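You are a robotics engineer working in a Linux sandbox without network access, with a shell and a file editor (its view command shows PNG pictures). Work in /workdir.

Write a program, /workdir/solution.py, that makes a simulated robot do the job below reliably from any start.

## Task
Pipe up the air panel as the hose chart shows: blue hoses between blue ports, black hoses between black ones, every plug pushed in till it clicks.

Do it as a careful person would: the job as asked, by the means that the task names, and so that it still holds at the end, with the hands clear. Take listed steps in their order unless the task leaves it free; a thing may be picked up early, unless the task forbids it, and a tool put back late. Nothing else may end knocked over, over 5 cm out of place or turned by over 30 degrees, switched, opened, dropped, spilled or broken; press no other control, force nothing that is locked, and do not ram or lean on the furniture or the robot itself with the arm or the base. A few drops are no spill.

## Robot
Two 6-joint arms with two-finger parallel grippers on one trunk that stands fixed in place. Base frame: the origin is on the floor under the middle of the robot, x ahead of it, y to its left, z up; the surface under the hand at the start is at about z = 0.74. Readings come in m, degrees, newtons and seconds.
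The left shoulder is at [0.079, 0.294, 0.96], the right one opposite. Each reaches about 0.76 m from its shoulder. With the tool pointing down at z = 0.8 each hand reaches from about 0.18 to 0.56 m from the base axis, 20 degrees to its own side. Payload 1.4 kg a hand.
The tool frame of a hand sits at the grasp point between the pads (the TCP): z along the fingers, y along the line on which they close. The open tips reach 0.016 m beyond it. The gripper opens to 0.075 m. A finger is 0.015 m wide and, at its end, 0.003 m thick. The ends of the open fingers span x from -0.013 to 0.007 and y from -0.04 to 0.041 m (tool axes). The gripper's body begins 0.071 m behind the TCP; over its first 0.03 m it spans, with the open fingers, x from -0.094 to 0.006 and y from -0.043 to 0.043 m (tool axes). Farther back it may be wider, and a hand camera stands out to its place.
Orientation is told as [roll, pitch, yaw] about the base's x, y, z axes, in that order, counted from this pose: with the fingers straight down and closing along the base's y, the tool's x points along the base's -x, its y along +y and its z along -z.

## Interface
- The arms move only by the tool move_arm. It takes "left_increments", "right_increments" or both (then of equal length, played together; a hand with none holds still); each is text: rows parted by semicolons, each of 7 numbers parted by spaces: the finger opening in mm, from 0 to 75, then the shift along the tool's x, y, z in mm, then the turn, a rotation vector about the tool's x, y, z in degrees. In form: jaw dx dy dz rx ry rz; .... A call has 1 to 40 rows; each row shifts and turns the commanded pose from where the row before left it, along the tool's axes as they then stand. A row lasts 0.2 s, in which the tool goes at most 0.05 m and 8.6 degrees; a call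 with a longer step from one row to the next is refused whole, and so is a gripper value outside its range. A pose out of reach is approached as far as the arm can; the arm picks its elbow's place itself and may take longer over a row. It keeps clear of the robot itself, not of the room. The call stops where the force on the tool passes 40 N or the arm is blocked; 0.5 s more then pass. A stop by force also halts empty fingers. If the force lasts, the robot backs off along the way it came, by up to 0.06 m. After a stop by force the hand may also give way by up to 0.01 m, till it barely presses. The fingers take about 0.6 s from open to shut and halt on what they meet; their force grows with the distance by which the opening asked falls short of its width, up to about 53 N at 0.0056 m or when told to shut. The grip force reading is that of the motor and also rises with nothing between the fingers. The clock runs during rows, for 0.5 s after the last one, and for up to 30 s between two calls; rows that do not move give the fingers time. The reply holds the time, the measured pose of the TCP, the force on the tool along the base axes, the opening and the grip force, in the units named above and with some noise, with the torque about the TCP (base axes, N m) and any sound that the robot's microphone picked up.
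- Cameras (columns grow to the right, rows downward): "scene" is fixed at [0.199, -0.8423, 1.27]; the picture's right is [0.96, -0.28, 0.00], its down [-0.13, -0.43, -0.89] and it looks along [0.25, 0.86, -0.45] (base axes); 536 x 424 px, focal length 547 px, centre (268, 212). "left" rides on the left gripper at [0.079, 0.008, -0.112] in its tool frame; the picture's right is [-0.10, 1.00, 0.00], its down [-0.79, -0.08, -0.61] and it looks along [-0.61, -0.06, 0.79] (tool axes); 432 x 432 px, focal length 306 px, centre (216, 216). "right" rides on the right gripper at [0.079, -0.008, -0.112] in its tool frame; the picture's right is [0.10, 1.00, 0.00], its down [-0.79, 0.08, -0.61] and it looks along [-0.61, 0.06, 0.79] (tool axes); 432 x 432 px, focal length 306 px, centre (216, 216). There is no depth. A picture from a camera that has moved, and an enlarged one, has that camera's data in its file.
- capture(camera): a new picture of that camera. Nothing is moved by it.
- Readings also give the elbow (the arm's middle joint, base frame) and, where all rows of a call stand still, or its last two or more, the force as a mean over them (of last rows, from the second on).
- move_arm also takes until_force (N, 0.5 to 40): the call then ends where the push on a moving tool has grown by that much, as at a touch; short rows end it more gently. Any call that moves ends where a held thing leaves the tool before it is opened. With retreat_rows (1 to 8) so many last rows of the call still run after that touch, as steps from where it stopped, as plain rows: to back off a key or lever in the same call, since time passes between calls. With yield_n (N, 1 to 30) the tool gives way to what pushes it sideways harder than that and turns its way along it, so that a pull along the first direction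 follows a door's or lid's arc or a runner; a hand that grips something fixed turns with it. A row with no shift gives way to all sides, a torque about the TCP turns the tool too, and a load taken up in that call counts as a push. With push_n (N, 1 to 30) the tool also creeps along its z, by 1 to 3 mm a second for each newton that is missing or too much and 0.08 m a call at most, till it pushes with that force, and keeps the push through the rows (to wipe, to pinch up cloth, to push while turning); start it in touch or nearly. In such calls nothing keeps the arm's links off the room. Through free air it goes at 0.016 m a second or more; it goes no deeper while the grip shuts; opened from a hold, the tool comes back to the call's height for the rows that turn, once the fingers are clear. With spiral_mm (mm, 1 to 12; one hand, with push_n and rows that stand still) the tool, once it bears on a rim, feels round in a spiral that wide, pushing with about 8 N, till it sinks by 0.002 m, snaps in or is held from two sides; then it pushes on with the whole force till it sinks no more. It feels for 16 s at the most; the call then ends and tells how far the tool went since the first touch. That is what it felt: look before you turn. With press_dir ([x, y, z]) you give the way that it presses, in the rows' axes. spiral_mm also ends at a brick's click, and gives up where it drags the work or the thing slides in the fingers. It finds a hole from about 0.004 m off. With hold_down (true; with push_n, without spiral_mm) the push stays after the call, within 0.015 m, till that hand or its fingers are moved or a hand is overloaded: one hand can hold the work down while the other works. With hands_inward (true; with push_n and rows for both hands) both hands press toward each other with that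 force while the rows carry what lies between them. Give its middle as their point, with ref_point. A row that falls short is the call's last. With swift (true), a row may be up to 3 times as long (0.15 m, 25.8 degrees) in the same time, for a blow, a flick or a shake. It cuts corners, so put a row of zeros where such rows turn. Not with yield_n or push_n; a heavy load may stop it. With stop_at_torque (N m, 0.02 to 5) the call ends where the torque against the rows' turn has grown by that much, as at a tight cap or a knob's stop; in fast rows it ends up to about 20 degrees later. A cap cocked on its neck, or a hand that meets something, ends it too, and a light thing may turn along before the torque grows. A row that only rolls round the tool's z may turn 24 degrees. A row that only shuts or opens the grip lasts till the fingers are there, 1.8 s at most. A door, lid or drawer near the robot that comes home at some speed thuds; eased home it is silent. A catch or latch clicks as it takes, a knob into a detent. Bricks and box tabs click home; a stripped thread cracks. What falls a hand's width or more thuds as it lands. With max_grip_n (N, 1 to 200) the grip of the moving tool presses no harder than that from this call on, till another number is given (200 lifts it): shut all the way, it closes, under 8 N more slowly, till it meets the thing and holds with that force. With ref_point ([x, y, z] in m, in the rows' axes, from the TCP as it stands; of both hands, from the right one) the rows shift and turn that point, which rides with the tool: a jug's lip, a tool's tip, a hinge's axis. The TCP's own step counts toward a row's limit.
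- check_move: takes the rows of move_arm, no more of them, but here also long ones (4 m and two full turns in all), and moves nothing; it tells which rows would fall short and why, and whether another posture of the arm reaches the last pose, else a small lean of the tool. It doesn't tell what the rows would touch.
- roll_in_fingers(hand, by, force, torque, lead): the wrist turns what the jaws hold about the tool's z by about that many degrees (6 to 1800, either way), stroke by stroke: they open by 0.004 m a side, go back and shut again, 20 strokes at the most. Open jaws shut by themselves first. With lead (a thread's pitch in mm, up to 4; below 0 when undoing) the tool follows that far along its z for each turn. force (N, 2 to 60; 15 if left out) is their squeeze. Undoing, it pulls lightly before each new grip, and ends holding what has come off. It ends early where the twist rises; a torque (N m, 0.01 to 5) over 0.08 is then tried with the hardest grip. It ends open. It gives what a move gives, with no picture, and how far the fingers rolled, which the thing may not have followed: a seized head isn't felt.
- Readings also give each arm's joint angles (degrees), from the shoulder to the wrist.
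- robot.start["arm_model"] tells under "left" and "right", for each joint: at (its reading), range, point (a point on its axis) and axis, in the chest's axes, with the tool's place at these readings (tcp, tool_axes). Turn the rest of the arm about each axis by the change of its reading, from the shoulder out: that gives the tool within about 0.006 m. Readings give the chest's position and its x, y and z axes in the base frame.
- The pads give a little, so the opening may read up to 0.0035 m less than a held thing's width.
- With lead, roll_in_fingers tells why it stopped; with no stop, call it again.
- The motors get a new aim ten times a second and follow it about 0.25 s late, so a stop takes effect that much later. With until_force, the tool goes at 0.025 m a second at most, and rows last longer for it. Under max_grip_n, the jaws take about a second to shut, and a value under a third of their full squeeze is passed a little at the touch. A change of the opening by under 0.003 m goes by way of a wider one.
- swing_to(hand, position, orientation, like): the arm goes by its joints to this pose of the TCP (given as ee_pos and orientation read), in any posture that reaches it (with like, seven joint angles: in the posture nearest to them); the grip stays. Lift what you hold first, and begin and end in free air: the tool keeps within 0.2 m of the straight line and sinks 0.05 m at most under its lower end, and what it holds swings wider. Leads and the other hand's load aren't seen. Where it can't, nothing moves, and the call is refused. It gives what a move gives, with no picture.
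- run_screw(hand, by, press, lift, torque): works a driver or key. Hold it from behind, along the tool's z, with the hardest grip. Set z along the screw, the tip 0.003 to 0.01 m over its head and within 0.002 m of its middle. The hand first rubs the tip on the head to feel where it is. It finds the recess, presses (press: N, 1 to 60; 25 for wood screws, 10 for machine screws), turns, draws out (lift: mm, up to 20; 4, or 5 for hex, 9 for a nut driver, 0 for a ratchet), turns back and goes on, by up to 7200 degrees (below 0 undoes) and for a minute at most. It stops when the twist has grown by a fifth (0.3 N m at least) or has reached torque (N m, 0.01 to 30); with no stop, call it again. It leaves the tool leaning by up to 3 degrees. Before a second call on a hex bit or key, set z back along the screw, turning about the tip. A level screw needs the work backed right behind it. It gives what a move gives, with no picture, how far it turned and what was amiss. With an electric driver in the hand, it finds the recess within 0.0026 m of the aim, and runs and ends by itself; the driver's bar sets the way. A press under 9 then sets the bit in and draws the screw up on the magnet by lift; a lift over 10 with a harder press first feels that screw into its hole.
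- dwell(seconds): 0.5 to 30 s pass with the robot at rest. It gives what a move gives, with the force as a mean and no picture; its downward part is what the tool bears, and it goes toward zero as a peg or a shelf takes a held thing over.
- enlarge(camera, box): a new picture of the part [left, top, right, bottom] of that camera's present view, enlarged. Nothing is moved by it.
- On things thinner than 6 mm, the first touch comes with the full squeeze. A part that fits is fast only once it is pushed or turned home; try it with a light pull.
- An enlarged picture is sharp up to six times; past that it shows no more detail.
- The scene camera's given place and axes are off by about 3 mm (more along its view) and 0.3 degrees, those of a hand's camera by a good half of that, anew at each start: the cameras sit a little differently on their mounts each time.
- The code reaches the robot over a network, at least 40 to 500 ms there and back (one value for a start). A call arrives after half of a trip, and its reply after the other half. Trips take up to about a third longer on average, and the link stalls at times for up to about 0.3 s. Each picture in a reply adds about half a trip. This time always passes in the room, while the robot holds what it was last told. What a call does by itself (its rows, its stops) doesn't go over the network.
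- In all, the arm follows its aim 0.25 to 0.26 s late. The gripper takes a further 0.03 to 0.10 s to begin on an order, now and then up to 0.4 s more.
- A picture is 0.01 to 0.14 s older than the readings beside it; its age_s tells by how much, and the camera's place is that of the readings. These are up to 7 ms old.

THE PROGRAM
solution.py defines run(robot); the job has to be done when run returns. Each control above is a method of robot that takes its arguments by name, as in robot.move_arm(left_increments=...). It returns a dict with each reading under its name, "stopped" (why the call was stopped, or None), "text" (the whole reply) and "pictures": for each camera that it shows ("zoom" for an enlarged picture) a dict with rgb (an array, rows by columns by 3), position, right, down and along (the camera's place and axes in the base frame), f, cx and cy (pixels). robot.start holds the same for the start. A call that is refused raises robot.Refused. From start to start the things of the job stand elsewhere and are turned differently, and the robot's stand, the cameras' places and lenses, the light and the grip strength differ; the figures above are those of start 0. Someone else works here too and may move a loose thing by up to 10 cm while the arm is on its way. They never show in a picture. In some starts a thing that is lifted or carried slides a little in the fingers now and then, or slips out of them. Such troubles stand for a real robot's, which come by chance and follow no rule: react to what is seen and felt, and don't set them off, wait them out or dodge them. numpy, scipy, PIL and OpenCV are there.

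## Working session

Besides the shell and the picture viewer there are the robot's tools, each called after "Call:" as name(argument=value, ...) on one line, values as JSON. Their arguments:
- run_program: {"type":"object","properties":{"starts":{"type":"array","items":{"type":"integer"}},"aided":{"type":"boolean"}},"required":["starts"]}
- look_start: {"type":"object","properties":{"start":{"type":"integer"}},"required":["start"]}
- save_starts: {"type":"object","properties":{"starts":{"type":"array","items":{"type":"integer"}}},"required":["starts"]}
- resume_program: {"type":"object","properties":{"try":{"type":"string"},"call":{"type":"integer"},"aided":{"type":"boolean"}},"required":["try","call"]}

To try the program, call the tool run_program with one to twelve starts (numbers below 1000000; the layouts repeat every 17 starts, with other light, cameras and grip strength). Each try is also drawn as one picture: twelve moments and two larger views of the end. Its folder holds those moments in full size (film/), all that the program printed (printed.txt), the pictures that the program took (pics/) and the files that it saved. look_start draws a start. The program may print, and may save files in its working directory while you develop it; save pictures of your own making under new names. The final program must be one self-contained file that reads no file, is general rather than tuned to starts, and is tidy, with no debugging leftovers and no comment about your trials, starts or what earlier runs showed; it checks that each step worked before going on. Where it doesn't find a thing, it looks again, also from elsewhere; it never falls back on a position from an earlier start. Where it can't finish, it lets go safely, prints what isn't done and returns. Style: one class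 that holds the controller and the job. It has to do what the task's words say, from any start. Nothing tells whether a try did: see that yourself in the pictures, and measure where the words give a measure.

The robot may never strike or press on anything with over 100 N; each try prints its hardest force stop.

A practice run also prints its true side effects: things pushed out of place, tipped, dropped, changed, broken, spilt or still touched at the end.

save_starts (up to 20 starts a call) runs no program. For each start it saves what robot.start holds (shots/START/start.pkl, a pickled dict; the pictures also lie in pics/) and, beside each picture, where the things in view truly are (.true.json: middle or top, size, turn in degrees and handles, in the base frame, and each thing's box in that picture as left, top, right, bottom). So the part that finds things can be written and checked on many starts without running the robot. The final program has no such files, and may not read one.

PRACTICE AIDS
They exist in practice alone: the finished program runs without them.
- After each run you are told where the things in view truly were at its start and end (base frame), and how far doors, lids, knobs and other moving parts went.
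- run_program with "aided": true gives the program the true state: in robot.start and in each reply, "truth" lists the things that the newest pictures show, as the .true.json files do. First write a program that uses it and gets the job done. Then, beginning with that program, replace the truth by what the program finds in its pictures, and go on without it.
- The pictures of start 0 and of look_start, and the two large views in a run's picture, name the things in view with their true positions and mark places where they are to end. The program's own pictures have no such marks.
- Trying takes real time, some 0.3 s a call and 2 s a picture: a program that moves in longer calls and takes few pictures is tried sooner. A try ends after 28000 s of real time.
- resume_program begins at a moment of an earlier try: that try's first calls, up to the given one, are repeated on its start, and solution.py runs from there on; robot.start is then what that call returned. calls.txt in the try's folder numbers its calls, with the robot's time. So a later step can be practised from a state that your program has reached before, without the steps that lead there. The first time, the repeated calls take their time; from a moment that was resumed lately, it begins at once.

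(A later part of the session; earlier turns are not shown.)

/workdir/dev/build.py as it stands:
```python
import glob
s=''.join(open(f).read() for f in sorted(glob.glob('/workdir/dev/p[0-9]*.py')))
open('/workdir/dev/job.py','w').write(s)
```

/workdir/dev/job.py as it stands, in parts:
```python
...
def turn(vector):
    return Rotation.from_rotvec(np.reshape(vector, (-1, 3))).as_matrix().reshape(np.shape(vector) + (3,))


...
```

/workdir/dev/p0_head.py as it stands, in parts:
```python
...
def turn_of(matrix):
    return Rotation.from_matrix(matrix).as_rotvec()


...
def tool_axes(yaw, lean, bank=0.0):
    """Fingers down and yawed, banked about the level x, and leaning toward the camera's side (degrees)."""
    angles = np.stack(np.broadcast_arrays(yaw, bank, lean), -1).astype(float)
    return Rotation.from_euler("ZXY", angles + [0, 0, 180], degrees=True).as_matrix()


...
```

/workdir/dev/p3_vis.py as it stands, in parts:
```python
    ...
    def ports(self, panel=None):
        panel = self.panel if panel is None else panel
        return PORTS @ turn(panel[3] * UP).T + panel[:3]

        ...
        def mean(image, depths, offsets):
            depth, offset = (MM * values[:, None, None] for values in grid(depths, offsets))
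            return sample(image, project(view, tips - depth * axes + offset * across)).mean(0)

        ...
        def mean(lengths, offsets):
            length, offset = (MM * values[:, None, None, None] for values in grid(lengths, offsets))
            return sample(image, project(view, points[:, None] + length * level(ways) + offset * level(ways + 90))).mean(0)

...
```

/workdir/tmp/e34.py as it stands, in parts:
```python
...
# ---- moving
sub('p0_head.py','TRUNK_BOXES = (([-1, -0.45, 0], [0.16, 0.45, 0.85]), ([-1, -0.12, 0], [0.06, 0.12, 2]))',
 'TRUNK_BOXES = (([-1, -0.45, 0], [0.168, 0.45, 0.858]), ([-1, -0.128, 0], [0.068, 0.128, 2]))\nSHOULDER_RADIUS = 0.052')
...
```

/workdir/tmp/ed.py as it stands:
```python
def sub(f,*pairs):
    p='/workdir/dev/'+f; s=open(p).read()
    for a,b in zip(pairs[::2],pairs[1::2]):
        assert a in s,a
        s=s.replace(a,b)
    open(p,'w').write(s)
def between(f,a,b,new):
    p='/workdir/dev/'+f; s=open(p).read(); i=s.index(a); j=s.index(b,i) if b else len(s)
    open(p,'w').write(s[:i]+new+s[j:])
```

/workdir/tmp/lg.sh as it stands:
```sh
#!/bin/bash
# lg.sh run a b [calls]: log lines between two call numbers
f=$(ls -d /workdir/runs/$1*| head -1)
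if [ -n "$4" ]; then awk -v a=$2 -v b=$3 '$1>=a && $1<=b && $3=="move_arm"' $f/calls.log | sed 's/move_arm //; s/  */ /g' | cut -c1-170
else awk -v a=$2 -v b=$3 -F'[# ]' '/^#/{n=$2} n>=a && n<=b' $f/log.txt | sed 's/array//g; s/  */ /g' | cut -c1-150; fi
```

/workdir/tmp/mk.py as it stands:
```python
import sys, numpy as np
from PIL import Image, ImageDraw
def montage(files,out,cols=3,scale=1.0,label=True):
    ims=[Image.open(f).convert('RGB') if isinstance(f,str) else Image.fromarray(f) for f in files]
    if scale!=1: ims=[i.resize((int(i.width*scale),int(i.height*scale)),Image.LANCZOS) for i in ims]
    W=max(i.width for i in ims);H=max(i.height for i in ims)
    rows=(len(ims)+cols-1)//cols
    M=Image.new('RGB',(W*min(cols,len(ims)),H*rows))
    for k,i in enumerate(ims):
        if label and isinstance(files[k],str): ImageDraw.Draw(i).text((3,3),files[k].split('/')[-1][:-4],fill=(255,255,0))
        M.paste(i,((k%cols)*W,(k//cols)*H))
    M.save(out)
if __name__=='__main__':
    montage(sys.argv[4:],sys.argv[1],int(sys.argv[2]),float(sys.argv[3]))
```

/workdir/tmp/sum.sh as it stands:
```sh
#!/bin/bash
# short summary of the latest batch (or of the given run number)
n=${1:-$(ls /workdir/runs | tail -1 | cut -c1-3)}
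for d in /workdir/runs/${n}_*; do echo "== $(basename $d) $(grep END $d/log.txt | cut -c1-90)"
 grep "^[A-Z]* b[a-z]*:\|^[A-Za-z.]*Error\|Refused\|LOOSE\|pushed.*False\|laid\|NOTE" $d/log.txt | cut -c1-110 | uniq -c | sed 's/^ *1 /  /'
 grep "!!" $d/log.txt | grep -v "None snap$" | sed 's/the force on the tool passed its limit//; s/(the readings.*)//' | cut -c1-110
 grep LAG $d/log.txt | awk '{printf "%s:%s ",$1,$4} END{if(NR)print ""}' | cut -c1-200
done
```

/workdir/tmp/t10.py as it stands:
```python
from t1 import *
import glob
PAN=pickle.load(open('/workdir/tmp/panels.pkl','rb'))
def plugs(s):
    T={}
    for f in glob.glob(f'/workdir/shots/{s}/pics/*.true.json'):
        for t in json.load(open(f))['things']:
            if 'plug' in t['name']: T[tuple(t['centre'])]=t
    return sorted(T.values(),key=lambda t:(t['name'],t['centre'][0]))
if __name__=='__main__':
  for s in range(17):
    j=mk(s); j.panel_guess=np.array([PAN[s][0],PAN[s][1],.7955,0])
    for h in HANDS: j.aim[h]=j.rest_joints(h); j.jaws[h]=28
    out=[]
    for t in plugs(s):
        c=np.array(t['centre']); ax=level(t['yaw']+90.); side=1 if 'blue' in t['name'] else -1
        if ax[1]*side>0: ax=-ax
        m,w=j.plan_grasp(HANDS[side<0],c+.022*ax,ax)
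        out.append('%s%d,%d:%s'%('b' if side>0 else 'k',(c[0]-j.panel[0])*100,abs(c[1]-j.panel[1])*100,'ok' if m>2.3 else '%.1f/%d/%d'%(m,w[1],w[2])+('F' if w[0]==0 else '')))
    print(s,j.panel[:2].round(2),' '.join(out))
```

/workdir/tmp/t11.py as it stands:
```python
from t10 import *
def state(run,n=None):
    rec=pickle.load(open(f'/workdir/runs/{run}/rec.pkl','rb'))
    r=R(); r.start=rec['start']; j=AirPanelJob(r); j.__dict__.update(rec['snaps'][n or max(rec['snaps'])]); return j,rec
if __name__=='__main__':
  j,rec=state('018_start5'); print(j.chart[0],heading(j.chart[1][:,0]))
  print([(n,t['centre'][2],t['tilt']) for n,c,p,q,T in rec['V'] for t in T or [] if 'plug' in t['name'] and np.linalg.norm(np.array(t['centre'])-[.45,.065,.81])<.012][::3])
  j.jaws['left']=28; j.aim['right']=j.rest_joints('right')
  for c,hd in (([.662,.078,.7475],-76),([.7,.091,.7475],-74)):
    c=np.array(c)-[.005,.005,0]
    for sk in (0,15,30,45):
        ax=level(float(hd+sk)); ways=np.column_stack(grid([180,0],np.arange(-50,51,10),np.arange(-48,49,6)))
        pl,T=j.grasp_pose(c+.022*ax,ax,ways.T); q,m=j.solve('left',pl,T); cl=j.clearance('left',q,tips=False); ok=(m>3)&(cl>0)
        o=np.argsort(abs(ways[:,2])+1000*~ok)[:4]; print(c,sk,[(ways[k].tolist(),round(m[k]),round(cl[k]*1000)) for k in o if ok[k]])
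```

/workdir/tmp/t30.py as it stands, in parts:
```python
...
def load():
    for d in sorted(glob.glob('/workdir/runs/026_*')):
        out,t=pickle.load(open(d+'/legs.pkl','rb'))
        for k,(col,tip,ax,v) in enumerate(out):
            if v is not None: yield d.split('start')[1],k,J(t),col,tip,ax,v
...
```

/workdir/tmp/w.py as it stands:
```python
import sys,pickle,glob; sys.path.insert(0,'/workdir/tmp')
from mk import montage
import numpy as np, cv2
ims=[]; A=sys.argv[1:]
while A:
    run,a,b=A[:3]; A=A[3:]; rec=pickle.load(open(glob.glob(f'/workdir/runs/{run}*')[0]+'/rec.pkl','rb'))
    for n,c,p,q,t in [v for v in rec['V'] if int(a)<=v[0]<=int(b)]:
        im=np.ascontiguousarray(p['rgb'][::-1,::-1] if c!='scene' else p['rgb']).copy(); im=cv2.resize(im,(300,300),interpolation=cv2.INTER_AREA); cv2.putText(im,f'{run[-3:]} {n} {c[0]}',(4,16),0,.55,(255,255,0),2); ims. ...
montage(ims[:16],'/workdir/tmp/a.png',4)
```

Call:
run_program(starts=[175,176], aided=true)

```text
start 175: the program ran to its end; ended at 790 s after 406 calls; force stops 0; side effects: none; picture: runs/027_start175/film.png
truly, at the start (base frame, m): blue air hose middle [0.312, 0.273, 0.743]; blue hose plug middle [0.32, 0.162, 0.746], turned -169.0 degrees; blue hose plug middle [0.359, 0.172, 0.746], turned -167.0 degrees; black air hose middle [0.326, -0.268, 0.743]; black hose plug middle [0.308, -0.158, 0.746], turned 0.0 degrees; black hose plug middle [0.348, -0.159, 0.746], turned 3.0 degrees; blue air hose middle [0.418, 0.308, 0.743]; blue hose plug middle [0.434, 0.198, 0.746], turned -165.0 degrees; blue hose plug middle [0.472, 0.211, 0.746], turned -163.0 degrees; black air hose middle [0.466, -0.344, 0.743]; black hose plug middle [0.475, -0.233, 0.746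], turned -13.0 degrees; black hose plug middle [0.514, -0.243, 0.746], turned -11.0 degrees; blue air hose middle [0.646, 0.188, 0.743]; blue hose plug middle [0.662, 0.078, 0.746], turned -166.0 degrees; blue hose plug middle [0.7, 0.091, 0.746], turned -164.0 degrees; black air hose middle [0.601, -0.344, 0.743]
truly, at the end (base frame, m): blue air hose middle [0.466, -0.008, 0.823]; blue hose plug middle [0.53, -0.02, 0.807], turned 166.0 degrees; blue hose plug middle [0.449, 0.065, 0.807], turned 133.0 degrees; black air hose middle [0.488, 0.011, 0.861]; black hose plug middle [0.575, 0.086, 0.808], turned -47.0 degrees; black hose plug middle [0.45, -0.105, 0.807], turned 52.0 degrees; blue air hose middle [0.526, -0.06, 0.9]; blue hose plug middle [0.45, -0.003, 0.807], turned 168.0 degrees; blue hose plug middle [0.53, -0.125, 0.807], turned -148.0 degrees; black air hose middle [0.505, 0.009, 0.905]; black hose plug middle [0.45, 0.031, 0.807], turned -9.0 degrees; black hose plug middle [0.575, -0.02, 0.807], turned 38.0 degrees; blue air hose middle [0.646, 0.188, 0.743]; blue hose plug middle [0.662, 0.078, 0.746], turned -166.0 degrees; blue hose plug middle [0.7, 0.091, 0.746], turned -164.0 degrees; black air hose middle [0.54, -0.045, 0.893]

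start 176: the program ran to its end; ended at 824 s after 402 calls; force stops 0; side effects: none; picture: runs/027_start176/film.png
truly, at the start (base frame, m): blue air hose middle [0.362, 0.3, 0.745]; blue hose plug middle [0.287, 0.219, 0.746], turned -32.0 degrees; blue hose plug middle [0.319, 0.198, 0.746], turned -33.0 degrees; black air hose middle [0.321, -0.376, 0.744]; black hose plug middle [0.23, -0.303, 0.746], turned 41.0 degrees; black hose plug middle [0.3, -0.264, 0.747], turned 13.0 degrees; blue air hose middle [0.372, 0.299, 0.745]; blue hose plug middle [0.386, 0.188, 0.747], turned -155.0 degrees; blue hose plug middle [0.417, 0.2, 0.746], turned -165.0 degrees; black air hose middle [0.329, -0.338, 0.744]; black hose plug middle [0.345, -0.226, 0.746], turned 163.0 degrees; black hose plug middle [0.383, -0.243, 0.746], turned 161.0 degrees; blue air hose middle [0.505, 0.284, 0.743]; blue hose plug middle [0.475, 0.178, 0.746], turned 170.0 degrees; blue hose plug middle [0.514, 0.174, 0.746], turned 172.0 degrees; black air hose middle [0.559, -0.361, 0.743]
truly, at the end (base frame, m): blue air hose middle [0.432, -0.041, 0.889]; blue hose plug middle [0.35, -0.003, 0.807], turned 169.0 degrees; blue hose plug middle [0.43, -0.125, 0.807], turned 162.0 degrees; black air hose middle [0.422, 0.034, 0.902]; black hose plug middle [0.35, 0.031, 0.807], turned -4.0 degrees; black hose plug middle [0.475, -0.02, 0.808], turned 52.0 degrees; blue air hose middle [0.288, 0.198, 0.745]; blue hose plug middle [0.385, 0.16, 0.747], turned -38.0 degrees; blue hose plug middle [0.396, 0.192, 0.747], turned 91.0 degrees; black air hose middle [0.274, -0.288, 0.745]; black hose plug middle [0.337, -0.203, 0.747], turned -54.0 degrees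; black hose plug middle [0.365, -0.227, 0.747], turned -60.0 degrees; blue air hose middle [0.368, -0.008, 0.815]; blue hose plug middle [0.43, -0.02, 0.807], turned 145.0 degrees; blue hose plug middle [0.35, 0.065, 0.807], turned 129.0 degrees; black air hose middle [0.449, -0.043, 0.884]
```

```bash
cd /workdir; tmp/sum.sh 027; tail -30 runs/027_start175/log.txt | cut -c1-170; echo; tail -40 runs/027_start176/log.txt | cut -c1-170
```

```text
== 027_start175 #406 t790 END seated [0, 1, 2, 3, 5, 7, 8, 9, 10, 11]
  #238 t459  NOTE rim [-1.7  0.6  0. ] true [0.575, -0.02, 0.807] port [ 0.569 -0.13   0.796]
  #239 t461  pushed right False calls 6 gap [ 0.8 -0.1  7.6] 
  #406 t790  NOTE lay_out 169
      self.just_laid_out = by_bend and self.lay_out(hand, bends)
      s.say(' NOTE lay_out',len(bends)); r=super().lay_out(hand,bends); s.say(' NOTE done',r,s.misses[-1:] and s
  ValueError: Expected `angles` to be at most 2-dimensional with width equal to number of axes specified, got (1
== 027_start176 #402 t824 END seated [0, 1, 2, 3, 8, 9, 10, 11]
  #32 t68  NOTE buried [ 0.34  -0.206  0.748]
  #76 t161  NOTE rim [ 5.9 -4.4  0. ] true [0.353, 0.03, 0.818] port [0.339 0.032 0.797]
  #77 t164  pushed left False calls 6 gap [0.6 0.6 7.4] 
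  #101 t194  NOTE rim [-0.7 -1.1  0. ] true [0.346, 0.034, 0.818] port [0.339 0.032 0.797]
  #102 t197  pushed left False calls 6 gap [-0.6  0.7  7.1] 
  #115 t215  NOTE rim [-3.8  4.6  0. ] true [0.347, 0.034, 0.817] port [0.339 0.032 0.797]
  #116 t218  pushed left False calls 6 gap [-0.6  1.   7.3] 
  #128 t234  NOTE rim None true [0.348, 0.033, 0.816] port [0.339 0.032 0.797]
  #160 t293  NOTE buried [0.378 0.168 0.748]
  #162 t295  NOTE buried [0.409 0.18  0.748]
  #212 t406  NOTE rim None true [0.349, 0.066, 0.814] port [0.338 0.066 0.797]
  #240 t462  NOTE buried [ 0.337 -0.184  0.748]
  #311 t620  NOTE buried [0.409 0.18  0.748]
  #313 t623  NOTE buried [0.378 0.168 0.748]
  #388 t791  NOTE buried [ 0.337 -0.184  0.748]
  #392 t799  NOTE buried [ 0.373 -0.217  0.748]
  #402 t824  NOTE lay_out 86
      self.just_laid_out = by_bend and self.lay_out(hand, bends)
      s.say(' NOTE lay_out',len(bends)); r=super().lay_out(hand,bends); s.say(' NOTE done',r,s.misses[-1:] and s
  ValueError: Expected `angles` to be at most 2-dimensional with width equal to number of axes specified, got (8
    if not self.persist(PORT_NAMES[pair[1]], lambda: self.step(pair), lambda: self.seated.issuperset(pair)):
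           ~~~~~~~~~~~~^^^^^^^^^^^^^^^^^^^^^^^^^^^^^^^^^^^^^^^^^^^^^^^^^^^^^^^^^^^^^^^^^^^^^^^^^^^^^^^^^^^^
  File "/workdir/dev/job.py", line 1408, in persist
    step()
    ~~~~^^
  File "/workdir/dev/job.py", line 1431, in <lambda>
    if not self.persist(PORT_NAMES[pair[1]], lambda: self.step(pair), lambda: self.seated.issuperset(pair)):
                                                     ~~~~~~~~~^^^^^^
  File "/workdir/dev/wrap.py", line 72, in step
    s.snaps[s.n]=s.snapshot(); s.say('STEP',pair,'held',[h for h in HANDS if s.held[h]],'seated',sorted(s.seated)); return super().step(pair)
                                                                                                                           ~~~~~~~~~~~~^^^^^^
  File "/workdir/dev/job.py", line 1375, in step
    self.fetch(colour)
    ~~~~~~~~~~^^^^^^^^
  File "/workdir/dev/job.py", line 1013, in fetch
    self.just_laid_out = by_bend and self.lay_out(hand, bends)
                                     ~~~~~~~~~~~~^^^^^^^^^^^^^
  File "/workdir/dev/wrap.py", line 49, in lay_out
    s.say(' NOTE lay_out',len(bends)); r=super().lay_out(hand,bends); s.say(' NOTE done',r,s.misses[-1:] and s.misses[-1].round(3)); return r
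                                         ~~~~~~~~~~~~~~~^^^^^^^^^^^^
  File "/workdir/dev/job.py", line 1027, in lay_out
    tools, self.jaws[hand] = tool_axes(ways + flip, lean), 34
                             ~~~~~~~~~^^^^^^^^^^^^^^^^^^^
  File "/workdir/dev/job.py", line 119, in tool_axes
    return Rotation.from_euler("ZXY", angles + [0, 0, 180], degrees=True).as_matrix()
           ~~~~~~~~~~~~~~~~~~~^^^^^^^^^^^^^^^^^^^^^^^^^^^^^^^^^^^^^^^^^^^
  File "scipy/spatial/transform/_rotation.pyx", line 1428, in scipy.spatial.transform._rotation.Rotation.from_euler
  File "scipy/spatial/transform/_rotation.pyx", line 541, in scipy.spatial.transform._rotation._format_angles
ValueError: Expected `angles` to be at most 2-dimensional with width equal to number of axes specified, got (169, 10, 3) for shape
#406 t790 END seated [0, 1, 2, 3, 5, 7, 8, 9, 10, 11]

#384 t783 STEP (5, 7) held [] seated [0, 1, 2, 3, 8, 9, 10, 11]
#388 t791  NOTE buried [ 0.337 -0.184  0.748]
#392 t799  NOTE buried [ 0.373 -0.217  0.748]
#402 t824  survey right 0.29 [ 8 38  0] c [ 0.326 -0.203  0.748] err [-11.1  -0.5   1.1] tilt 90/91 head 60 crowd 0.0 bends 86
#402 t824  NOTE lay_out 86
Traceback (most recent call last):
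  File "/workdir/dev/wrap.py", line 85, in go
    try: j.run()
         ~~~~~^^
  File "/workdir/dev/job.py", line 1431, in run
    if not self.persist(PORT_NAMES[pair[1]], lambda: self.step(pair), lambda: self.seated.issuperset(pair)):
           ~~~~~~~~~~~~^^^^^^^^^^^^^^^^^^^^^^^^^^^^^^^^^^^^^^^^^^^^^^^^^^^^^^^^^^^^^^^^^^^^^^^^^^^^^^^^^^^^
  File "/workdir/dev/job.py", line 1408, in persist
    step()
    ~~~~^^
  File "/workdir/dev/job.py", line 1431, in <lambda>
    if not self.persist(PORT_NAMES[pair[1]], lambda: self.step(pair), lambda: self.seated.issuperset(pair)):
                                                     ~~~~~~~~~^^^^^^
  File "/workdir/dev/wrap.py", line 72, in step
    s.snaps[s.n]=s.snapshot(); s.say('STEP',pair,'held',[h for h in HANDS if s.held[h]],'seated',sorted(s.seated)); return super().step(pair)
                                                                                                                           ~~~~~~~~~~~~^^^^^^
  File "/workdir/dev/job.py", line 1375, in step
    self.fetch(colour)
    ~~~~~~~~~~^^^^^^^^
  File "/workdir/dev/job.py", line 1013, in fetch
    self.just_laid_out = by_bend and self.lay_out(hand, bends)
                                     ~~~~~~~~~~~~^^^^^^^^^^^^^
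  File "/workdir/dev/wrap.py", line 49, in lay_out
    s.say(' NOTE lay_out',len(bends)); r=super().lay_out(hand,bends); s.say(' NOTE done',r,s.misses[-1:] and s.misses[-1].round(3)); return r
                                         ~~~~~~~~~~~~~~~^^^^^^^^^^^^
  File "/workdir/dev/job.py", line 1027, in lay_out
    tools, self.jaws[hand] = tool_axes(ways + flip, lean), 34
                             ~~~~~~~~~^^^^^^^^^^^^^^^^^^^
  File "/workdir/dev/job.py", line 119, in tool_axes
    return Rotation.from_euler("ZXY", angles + [0, 0, 180], degrees=True).as_matrix()
           ~~~~~~~~~~~~~~~~~~~^^^^^^^^^^^^^^^^^^^^^^^^^^^^^^^^^^^^^^^^^^^
  File "scipy/spatial/transform/_rotation.pyx", line 1428, in scipy.spatial.transform._rotation.Rotation.from_euler
  File "scipy/spatial/transform/_rotation.pyx", line 541, in scipy.spatial.transform._rotation._format_angles
ValueError: Expected `angles` to be at most 2-dimensional with width equal to number of axes specified, got (86, 10, 3) for shape
#402 t824 END seated [0, 1, 2, 3, 8, 9, 10, 11]
```

```bash
cd /workdir; cat > tmp/e40.py <<'EOF'
import sys; sys.path.insert(0,'/workdir/tmp')
from ed import *
sub('p0_head.py','''    angles = np.stack(np.broadcast_arrays(yaw, bank, lean), -1).astype(float)
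    return Rotation.from_euler("ZXY", angles + [0, 0, 180], degrees=True).as_matrix()
''','''    angles = np.stack(np.broadcast_arrays(yaw, bank, lean), -1) + [0.0, 0.0, 180.0]
    return Rotation.from_euler("ZXY", angles.reshape(-1, 3), degrees=True).as_matrix().reshape(angles.shape + (3,))
''')
sub('p0_head.py','''    return Rotation.from_matrix(matrix).as_rotvec()''','''    return Rotation.from_matrix(matrix).as_rotvec()''')
EOF
python3 tmp/e40.py; python3 dev/build.py; tmp/lg.sh 027_start176 58 131 | cut -c1-160; python3 tmp/w.py 027_start176 62 130
```

```text
#58 t128 hanging c [ 0.303 -0.238 0.902] err [-11.5 -3.9 4.3] tilt 3/3 moved [-0.6 7.8 3.2]
#61 t132 hanging c [ 0.302 -0.236 0.901] err [-12.4 -2.3 3.1] tilt 3/3 moved [-0.9 2.2 -1.2]
#62 t135 grip left c [ 0.302 -0.236 0.901] err [-13.4 -2.3 3.1] tilt 3/3 w 0.0114
#63 t135 held left True tip [26.3 -0.8 22.9] ang 29.1 side -0.0 out 28.3 off -3.3 c [ 0.303 -0.236 0.901] err [-12.4 -1.6 2.8] tilt 3/3
#63 t135 STEP (1, 9) held ['left', 'right'] seated []
#65 t146 at ports {'left': 1, 'right': 9} {'left': -47, 'right': 47}
#66 t146 held left True tip [25.9 -0.7 22.7] ang 29.4 side -0.0 out 27.9 off -3.4 c [0.335 0.033 0.869] err [-10.8 0.3 0. ] tilt 0/1
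#69 t150 port (([0.3413, 0.0304, 0.7965]), ([ 2.7, -1.3, -0.6]))
#69 t150 held left True tip [25.8 -0.5 22.9] ang 28.8 side 0.0 out 27.9 off -2.9 c [0.339 0.031 0.837] err [-9.6 0.2 0.8] tilt 1/1
#71 t152 port (([0.3413, 0.0295, 0.7963]), ([ 0. , -0.9, -0.2]))
#71 t152 held left True tip [25.8 -0.4 23.6] ang 28.7 side 0.0 out 28.2 off -2.2 c [0.342 0.031 0.826] err [-10.1 0.5 0.7] tilt 0/1
#76 t161 port (([0.3374, 0.0305, 0.7917]), ([-2.7, -0. , -0.4]))
#76 t161 NOTE rim [ 5.9 -4.4 0. ] true [0.353, 0.03, 0.818] port [0.339 0.032 0.797]
#77 t164 pushed left False calls 6 gap [0.6 0.6 7.4] 
#79 t166 held left True tip [25.8 -0.3 23.6] ang 28.4 side -0.0 out 28.2 off -2.1 c [0.337 0.035 0.828] err [-10.2 -0.5 0.7] tilt 0/1
#83 t171 port (([0.3396, 0.0316, 0.7973]), ([ 0.9, -0.1, 0.2]))
#83 t171 held left True tip [26.2 -0.4 23.9] ang 28.4 side 0.0 out 28.6 off -2.0 c [0.335 0.036 0.837] err [-9.4 -0.5 0.3] tilt 0/1
#87 t176 port (([0.3382, 0.0305, 0.7968]), ([-1.3, -1.1, -0.5]))
#87 t176 held left True tip [26.2 -0.4 22.6] ang 27.8 side 0.0 out 28.2 off -2.8 c [0.334 0.036 0.825] err [-11.5 -0.8 0.2] tilt 1/1
#89 t177 port (([0.3406, 0.0286, 0.7965]), ([ 2.1, -2.4, -0.4]))
#89 t177 held left True tip [26.2 -0.4 22.6] ang 27.8 side 0.0 out 28.2 off -2.8 c [0.334 0.035 0.826] err [-11.3 -0.2 0.7] tilt 0/2
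#93 t182 port (([0.3381, 0.0311, 0.7972]), ([-1.4, 0.6, 0.4]))
#93 t182 held left True tip [26.3 -0.4 22.6] ang 27.0 side 0.0 out 28.3 off -2.5 c [0.334 0.033 0.831] err [-10.6 -1.6 0.6] tilt 1/1
#96 t185 port (([0.3405, 0.0304, 0.7965]), ([ 2.1, -0.7, -0.7]))
#96 t185 held left True tip [26. -0.2 22.8] ang 27.1 side 0.0 out 28.0 off -2.2 c [0.334 0.035 0.826] err [-10.7 0.8 -0.1] tilt 0/3
#101 t194 port (([0.337 , 0.0329, 0.793 ]), ([ 3.2, -2. , -0.3]))
#101 t194 NOTE rim [-0.7 -1.1 0. ] true [0.346, 0.034, 0.818] port [0.339 0.032 0.797]
#102 t197 pushed left False calls 6 gap [-0.6 0.7 7.1] 
#104 t199 held left True tip [26.4 -0.1 22.8] ang 27.8 side 0.0 out 28.4 off -2.8 c [0.33 0.038 0.83 ] err [-11. -0.9 0.7] tilt 1/3
#108 t204 port (([0.3384, 0.0311, 0.7971]), ([-0.2, -0.6, -0. ]))
#108 t204 held left True tip [26.3 -0. 22.8] ang 26.9 side 0.0 out 28.4 off -2.3 c [0.333 0.036 0.835] err [-10.9 -0.9 0.2] tilt 1/1
#110 t206 port (([0.3409, 0.0293, 0.7965]), ([ 2.5, -1.9, -0.5]))
#110 t206 held left True tip [26.3 -0. 22.8] ang 26.8 side 0.0 out 28.4 off -2.2 c [0.335 0.036 0.826] err [-10. 0.6 0.1] tilt 0/3
#115 t215 port (([0.3364, 0.0334, 0.793 ]), ([ 1.5, -1.9, 1. ]))
#115 t215 NOTE rim [-3.8 4.6 0. ] true [0.347, 0.034, 0.817] port [0.339 0.032 0.797]
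#116 t218 pushed left False calls 6 gap [-0.6 1. 7.3] 
#118 t220 held left True tip [25.5 -0.1 22.8] ang 31.2 side 0.0 out 27.4 off -4.0 c [0.332 0.038 0.829] err [-11.4 1.3 1.4] tilt 4/7
#120 t222 port (([0.338 , 0.0315, 0.7977]), ([-0.6, -0.2, 0.6]))
#120 t222 held left True tip [25.4 -0.1 23.8] ang 31.1 side -0.0 out 27.8 off -3.0 c [0.338 0.032 0.837] err [-10.6 -0.8 1.7] tilt 0/2
#123 t226 port (([0.3378, 0.0314, 0.7968]), ([-0.1, -0.1, -0.9]))
#123 t226 held left True tip [25.3 -0.4 24.9] ang 31.9 side -0.0 out 28.3 off -2.4 c [0.337 0.032 0.825] err [-11.6 -1.2 -0.5] tilt 1/3
#128 t234 port (([0.3379, 0.0306, 0.7936]), ([ 2.3, -2.3, 1.5]))
#128 t234 NOTE rim None true [0.348, 0.033, 0.816] port [0.339 0.032 0.797]
#131 t240 !! move_arm None snap
```

View /workdir/tmp/a.png

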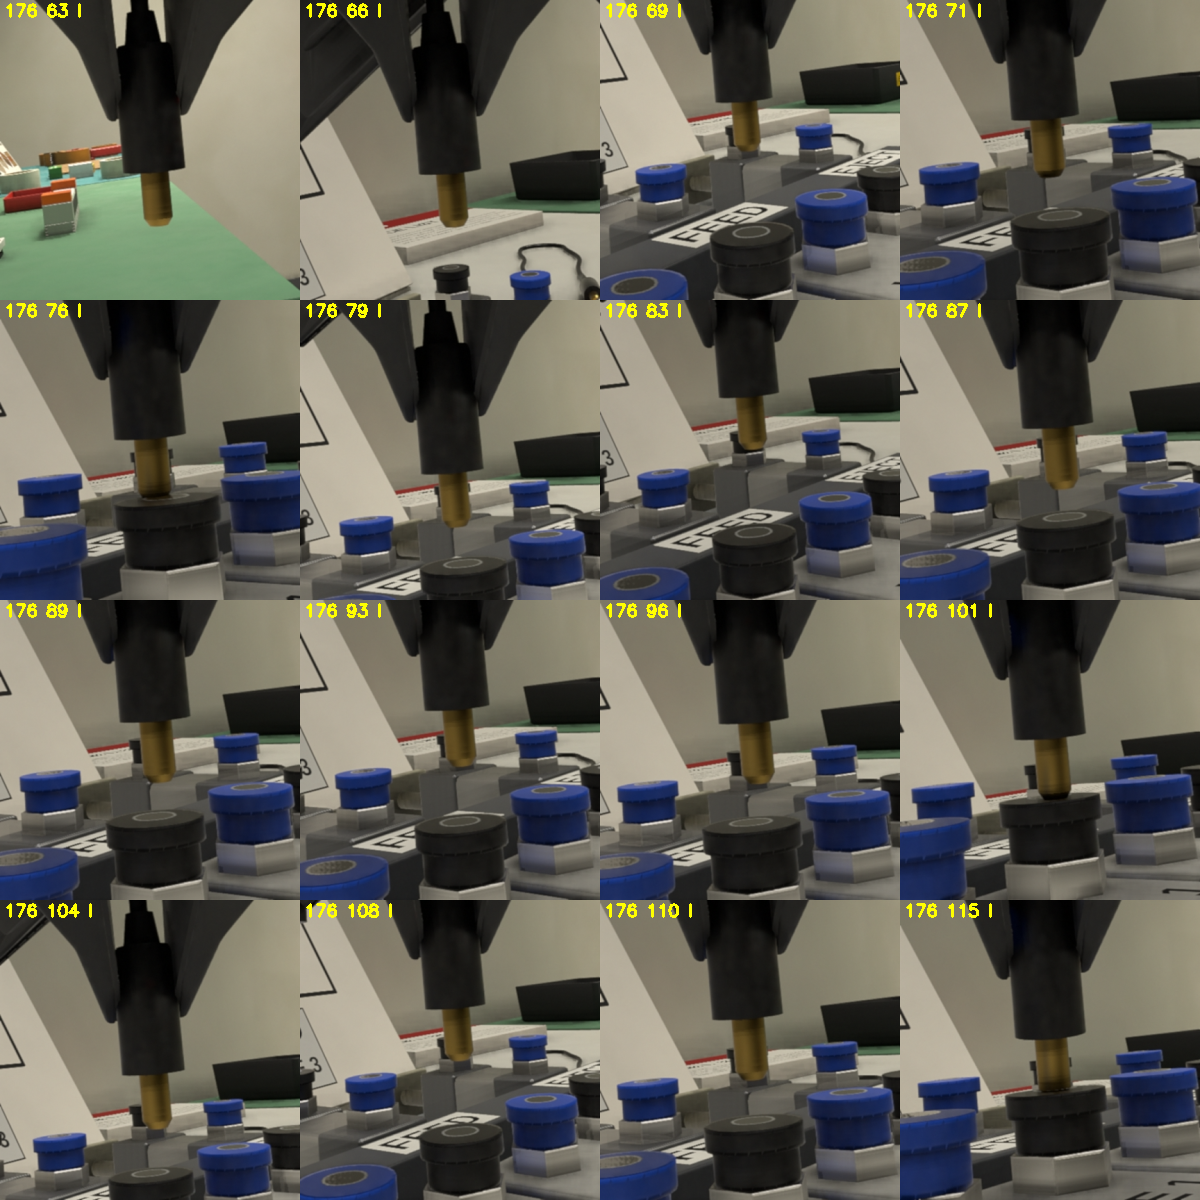

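```bash
cd /workdir/tmp; cat > t32.py <<'EOF'
from t11 import *
import glob,re,sys
rows=[]
for d in sorted(sum([glob.glob(f'/workdir/runs/{r}_*') for r in sys.argv[1:]],[])):
    run=d.split('/')[-1]; j,rec=state(run); P=j.ports()
    true={}
    for n,c,p,q,T in rec['V']:
        for t in T or []:
            if 'plug' in t['name'] and abs(t['centre'][2]-.8072)<.001 and t['tilt']<3:
                k=np.argmin(np.linalg.norm((P-t['centre'])[:,:2],axis=1)); true[k]=np.array(t['centre'])
    if len(true)<3: continue
    K=list(true); A=np.array([true[k][:2] for k in K]); B=P[K,:2]
    # rigid fit
    a,b=A-A.mean(0),B-B.mean(0); th=np.arctan2((b[:,0]*a[:,1]-b[:,1]*a[:,0]).sum(),(a*b).sum()); TP=(P[:,:2]-B.mean(0))@turn(th*UP)[:2,:2].T+A.mean(0)
    L=open(d+'/log.txt').read().splitlines(); tg=None; seen=[]; cur=None
    for l in L:
        m=re.search(r'at ports (\{.*?\}) (\{.*\})',l)
        if m: tg,yaws=eval(m.group(1)),eval(m.group(2)); seen=[]
        m=re.search(r'#(\d+) .* port \(\(\[(.*?)\]',l)
        if m: cur=(int(m.group(1)),np.array(eval(m.group(2))))
        m=re.search(r'#(\d+) .* held (\w+) \w+ tip .* ang ([\d.]+).* err \[(.*?)\]',l)
        if m and cur and cur[0]==int(m.group(1)): seen.append((m.group(2),cur[1],np.array(m.group(4).split(),float)*MM,float(m.group(3)),cur[0]))
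        m=re.search(r'pushed (\w+) (\w+)',l)
        if m:
            if len(seen)>=2 and tg and m.group(1) in tg:
                h=m.group(1); k=tg[h]; Rz=turn(np.radians(yaws[h])*UP)[:2,:2]
                f=lambda E,e:((E[:2]-TP[k])-e[:2])@Rz/MM
                rows.append([int(run[9:]),k,h=='left',m.group(2)=='True',seen[-1][3],*f(P[k],seen[-1][2]),*f(seen[0][1],seen[0][2]),*f(seen[-1][1],seen[-1][2]),(seen[0][1][2]-P[k][2])/MM,(seen[-1][1][2]-P[k][2])/MM,seen[0][4],seen[-1][4]])
            seen=[]
X=np.array(rows,float); np.save('push.npy',X); print(len(X))
for name,sel in (('blue',X[:,1]%2==0),('black',X[:,1]%2==1),('ang<32',X[:,4]<32),('ang>=32',X[:,4]>=32),('fail',X[:,3]==0)):
    print(name,sel.sum(),'mean',X[sel,5:13].mean(0).round(1),'sd',X[sel,5:13].std(0).round(1))
print(np.corrcoef(X[:,[5,7,9,11,12]].T).round(2))
for w in ((1,0,0),(.5,.25,.25),(.33,.33,.33),(.2,.4,.4),(0,.5,.5),(.4,.6,0)):
    e=X[:,[5,7,9]]@w; print(w,e.mean().round(2),e.std().round(2),(abs(e)>2).sum(),(abs(e)>2.5).sum())
print(X[X[:,3]==0].round(1))
EOF
python3 t32.py 020 027
```

```text
0Traceback (most recent call last):
  File "/workdir/tmp/t32.py", line 31, in <module>
    for name,sel in (('blue',X[:,1]%2==0),('black',X[:,1]%2==1),('ang<32',X[:,4]<32),('ang>=32',X[:,4]>=32),('fail',X[:,3]==0)):
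                             ~^^^^^
IndexError: too many indices for array: array is 1-dimensional, but 2 were indexed
```

```bash
cd /workdir/tmp; tmp=$(grep -m1 " held " ../runs/020_start109/log.txt); echo "$tmp"; grep -m2 "at ports\| port (" ../runs/020_start109/log.txt; python3 - <<'EOF'
import sys; sys.path.insert(0,'/workdir/tmp')
from t11 import *
j,rec=state('020_start109'); print(j.ports()[:2], [t for t in rec['V'][-1][4] if 'plug' in t['name']][:2])
EOF
```

```text
#28 t56 STEP (1, 9) held [] seated []
#55 t121  at ports {'left': 1, 'right': 9} {'left': -47, 'right': 54}
#58 t123   port (array([ 0.4107, -0.0209,  0.7941]), array([ 0.8,  1. , -2.1]))
[[ 0.4102  0.0121  0.7963]
 [ 0.41   -0.0219  0.7963]] [{'name': 'blue hose plug', 'centre': [0.48, -0.175, 0.807], 'size': [0.013, 0.013, 0.044], 'yaw': -154.0, 'tilt': 0, 'foot_top_z': [0.785, 0.829]}, {'name': 'blue hose plug', 'centre': [0.4, -0.053, 0.807], 'size': [0.013, 0.013, 0.044], 'yaw': 154.0, 'tilt': 1, 'foot_top_z': [0.785, 0.829]}]
```

```bash
cd /workdir/tmp; sed -i 's/ port \\(\\(\\\[/ port \\((?:array)?\\(\\[/; s/ang (\[\\d.\]+)/ang +([\\d.]+)/' t32.py; grep -n "re.search" t32.py | cut -c1-140; grep -m1 "  held " ../runs/020_start109/log.txt; sed -i 's/ \.\* held / .*held /; s/ \.\* port / .*port /' t32.py; python3 t32.py 020 027
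```

```text
17:        m=re.search(r'at ports (\{.*?\}) (\{.*\})',l)
19:        m=re.search(r'#(\d+) .* port \((?:array)?\(\[(.*?)\]',l)
21:        m=re.search(r'#(\d+) .* held (\w+) \w+ tip .* ang +([\d.]+).* err \[(.*?)\]',l)
23:        m=re.search(r'pushed (\w+) (\w+)',l)
#40 t73   held right True tip [18.5  0.4 29.9] ang 37.8 side 0.2 out 25.6 off 2.8 c [ 0.465 -0.278  0.781] err [ 6.  -4.3 -0. ] tilt 91/91
140
blue 72 mean [-0.8  0.2 -0.6  0.1 -0.6  0.  -0.4 -0.4] sd [2.3 1.6 1.5 0.4 1.7 0.4 1.1 1.2]
black 68 mean [-0.6  0.5  0.4  0.5  0.3  0.4 -0.6 -0.5] sd [2.4 1.8 2.3 1.5 2.  1.5 1.1 0.9]
ang<32 70 mean [-1.2  0.3 -0.1  0.1 -0.5 -0.  -0.5 -0.5] sd [2.1 1.7 2.1 0.5 1.4 0.6 1.1 1.1]
ang>=32 70 mean [-0.2  0.4 -0.2  0.5  0.2  0.4 -0.5 -0.5] sd [2.5 1.7 1.9 1.4 2.2 1.4 1.2 1. ]
fail 14 mean [ 1.8  0.9  0.7  2.1  2.9  1.8 -0.3 -0.3] sd [3.5 1.9 2.5 2.5 3.  2.4 0.9 0.6]
[[ 1.    0.4   0.68 -0.11 -0.08]
 [ 0.4   1.    0.42 -0.11  0.08]
 [ 0.68  0.42  1.   -0.02 -0.09]
 [-0.11 -0.11 -0.02  1.    0.64]
 [-0.08  0.08 -0.09  0.64  1.  ]]
(1, 0, 0) -0.71 2.35 35 25
(0.5, 0.25, 0.25) -0.42 1.81 24 20
(0.33, 0.33, 0.33) -0.32 1.69 24 18
(0.2, 0.4, 0.4) -0.25 1.65 23 16
(0, 0.5, 0.5) -0.13 1.65 23 15
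(0.4, 0.6, 0) -0.37 1.8 27 17
[[106.    6.    1.    0.   39.5  -0.2  -1.   -2.7   0.3  -0.9   0.1  -1.4  -1.6 466.  468. ]
 [108.    2.    1.    0.   44.1   8.4  -0.1   6.1  -0.5   7.4  -0.8   1.2   0.  315.  317. ]
 [109.    8.    0.    0.   31.   -1.1   1.1  -0.   -0.1  -1.    0.5   0.3   0.7 137.  139. ]
 [113.    2.    1.    0.   38.4  -1.4  -2.6  -2.5   0.    1.   -0.5   0.4  -0.6 256.  261. ]
 [113.    5.    0.    0.   32.2   4.    0.1   3.    0.1   3.7   0.4  -1.8  -0.8 385.  396. ]
 [114.    5.    0.    0.   35.4   2.4   2.    3.6   5.2   3.1   4.4  -0.1   0.4 416.  419. ]
 [114.    5.    0.    0.   35.4   1.4   2.8  -1.3   5.    2.3   4.6   0.9   0.2 432.  442. ]
 [114.    5.    0.    0.   35.4   1.1   3.2  -1.3   5.5   1.5   5.1   0.3   0.1 456.  460. ]
 [114.    5.    0.    0.   35.4   1.3   2.6   1.4   4.9   3.8   4.9  -1.6   0.2 473.  479. ]
 [114.    5.    0.    0.   35.4   1.3   4.5   3.2   4.3   2.3   5.1  -1.    0.7 497.  501. ]
 [114.    5.    0.    0.   33.8  10.7   1.9   2.    4.7  10.9   3.5  -1.4  -0.7 515.  522. ]
 [176.    1.    1.    0.   28.7  -1.   -0.8   1.2   0.1   2.4  -0.3  -0.6  -0.8  69.   71. ]
 [176.    1.    1.    0.   27.1  -0.4  -0.6  -1.5   0.    1.8  -0.1   0.2  -0.6  83.   96. ]
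 [176.    1.    1.    0.   26.8  -1.   -0.9  -1.2   0.2   2.3  -0.9   0.   -0.6 108.  110. ]]
```

```bash
cd /workdir/tmp; python3 - <<'EOF'
import numpy as np
X=np.load('push.npy'); X=X[(X[:,0]!=114)|(X[:,1]!=5)]; ok=X[:,3]==1
e=(X[:,9]+np.median(X[:,[5,7,9]],axis=1))/2
print(np.sort(e[ok]).round(1)); print(np.sort(e[~ok]).round(1))
for c in (5,7,9): print(c,np.median(X[:,c]).round(2),(1.48*np.median(abs(X[:,c]-np.median(X[:,c])))).round(2))
for w in ((.5,.25,.25),(.33,.33,.33),(.2,.4,.4),(0,.5,.5)):
    v=X[:,[5,7,9]]@w; print(w,np.percentile(v,[2,10,25,50,75,90,98]).round(1))
v=np.median(X[:,[5,7,9]],axis=1); print(np.percentile(v,[2,10,25,50,75,90,98]).round(1))
print(X[abs(e)>3].round(1)[:,[0,1,2,3,4,5,7,9,14]])
EOF
grep -h "pushed.*true miss" ../runs/020_*/log.txt ../runs/027_*/log.txt | sed 's/.*left) \[//; s/\].*//' | awk '{print $1}' | sort -n | tr '\n' ' '
```

```text
[-4.7 -3.8 -3.4 -3.2 -3.  -2.7 -2.5 -2.4 -2.2 -2.2 -2.2 -2.1 -2.1 -2.
 -1.9 -1.8 -1.8 -1.7 -1.7 -1.6 -1.6 -1.6 -1.5 -1.5 -1.4 -1.3 -1.3 -1.3
 -1.3 -1.3 -1.2 -1.2 -1.2 -1.1 -1.  -1.  -1.  -1.  -0.9 -0.9 -0.9 -0.9
 -0.9 -0.8 -0.8 -0.8 -0.8 -0.8 -0.8 -0.8 -0.8 -0.8 -0.7 -0.7 -0.7 -0.7
 -0.6 -0.6 -0.6 -0.6 -0.6 -0.6 -0.6 -0.6 -0.6 -0.6 -0.5 -0.5 -0.5 -0.5
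 -0.5 -0.4 -0.4 -0.4 -0.4 -0.4 -0.3 -0.3 -0.3 -0.2 -0.2 -0.2 -0.2 -0.2
 -0.1 -0.1 -0.1  0.   0.   0.   0.   0.   0.1  0.1  0.2  0.2  0.2  0.2
  0.2  0.2  0.3  0.3  0.3  0.3  0.4  0.5  0.5  0.5  0.6  0.7  0.8  0.9
  0.9  1.   1.1  1.1  1.3  1.4  1.4  1.5  1.8  1.9  2.1  2.4  3.3  3.8]
[-1.  -0.9 -0.2  0.6  0.7  1.8  3.7  7.4]
5 -0.82 1.44
7 -0.4 1.09
9 -0.61 1.25
(0.5, 0.25, 0.25) [-4.6 -2.1 -1.1 -0.5  0.1  0.6  3.5]
(0.33, 0.33, 0.33) [-3.8 -2.  -1.  -0.4  0.   0.7  3.4]
(0.2, 0.4, 0.4) [-3.2 -2.  -0.9 -0.5  0.1  0.9  3.4]
(0, 0.5, 0.5) [-2.8 -1.8 -0.9 -0.4  0.2  1.3  3.3]
[-3.5 -2.  -1.2 -0.6  0.   1.1  3.5]
[[ 1.08e+02  2.00e+00  1.00e+00  0.00e+00  4.41e+01  8.40e+00  6.10e+00
   7.40e+00  3.17e+02]
 [ 1.09e+02  4.00e+00  0.00e+00  1.00e+00  3.16e+01  3.40e+00  1.70e+00
   4.20e+00  4.23e+02]
 [ 1.10e+02  4.00e+00  0.00e+00  1.00e+00  3.15e+01 -6.60e+00 -1.50e+00
  -4.70e+00  4.37e+02]
 [ 1.11e+02  2.00e+00  1.00e+00  1.00e+00  4.36e+01 -5.70e+00 -4.40e+00
  -2.40e+00  3.14e+02]
 [ 1.13e+02  5.00e+00  0.00e+00  0.00e+00  3.22e+01  4.00e+00  3.00e+00
   3.70e+00  3.96e+02]
 [ 1.13e+02  5.00e+00  0.00e+00  1.00e+00  3.47e+01  3.60e+00  3.60e+00
   3.10e+00  4.17e+02]
 [ 1.14e+02  7.00e+00  1.00e+00  1.00e+00  2.62e+01 -5.00e+00 -2.00e-01
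  -3.20e+00  3.78e+02]
 [ 1.76e+02  0.00e+00  1.00e+00  1.00e+00  3.50e+01 -3.30e+00 -9.00e-01
  -4.40e+00  2.07e+02]]
-76.8 -49.5 -49.2 -36.8 -4.5 -4.1 -3.8 -3.4 -3.2 -2.8 -2.7 -2.1 -1.9 -1.8 -1.8 -1.7 -1.6 -1.6 -1.4 -1.4 -1.4 -1.3 -1.3 -1.3 -1.2 -1.2 -1.2 -1.1 -1.1 -1.1 -1.1 -1. -1. -1. -1. -1. -1. -0.9 -0.9 -0.8 -0.8 -0.8 -0.8 -0.8 -0.8 -0.8 -0.8 -0.8 -0.7 -0.7 -0.7 -0.7 -0.7 -0.7 -0.7 -0.6 -0.6 -0.6 -0.5 -0.5 -0.5 -0.5 -0.5 -0.5 -0.5 -0.4 -0.4 -0.4 -0.4 -0.4 -0.4 -0.4 -0.3 -0.3 -0.3 -0.3 -0.3 -0.3 -0.3 -0.3 -0.3 -0.3 -0.2 -0.2 -0.2 -0.2 -0.1 -0.1 -0.1 -0.1 -0.1 -0.1 -0.1 0. 0. 0. 0. 0. 0.1 0.1 0.1 0.1 0.2 0.2 0.2 0.2 0.2 0.2 0.3 0.3 0.3 0.3 0.4 0.4 0.4 0.5 0.5 0.6 0.7 0.7 0.7 0.7 0.7 0.7 0.8 0.9 0.9 0.9 0.9 1. 1. 1. 1. 1.1 1.1 1.4 1.4 1.4 1.5 1.7 1.9 2.2 3. 
```

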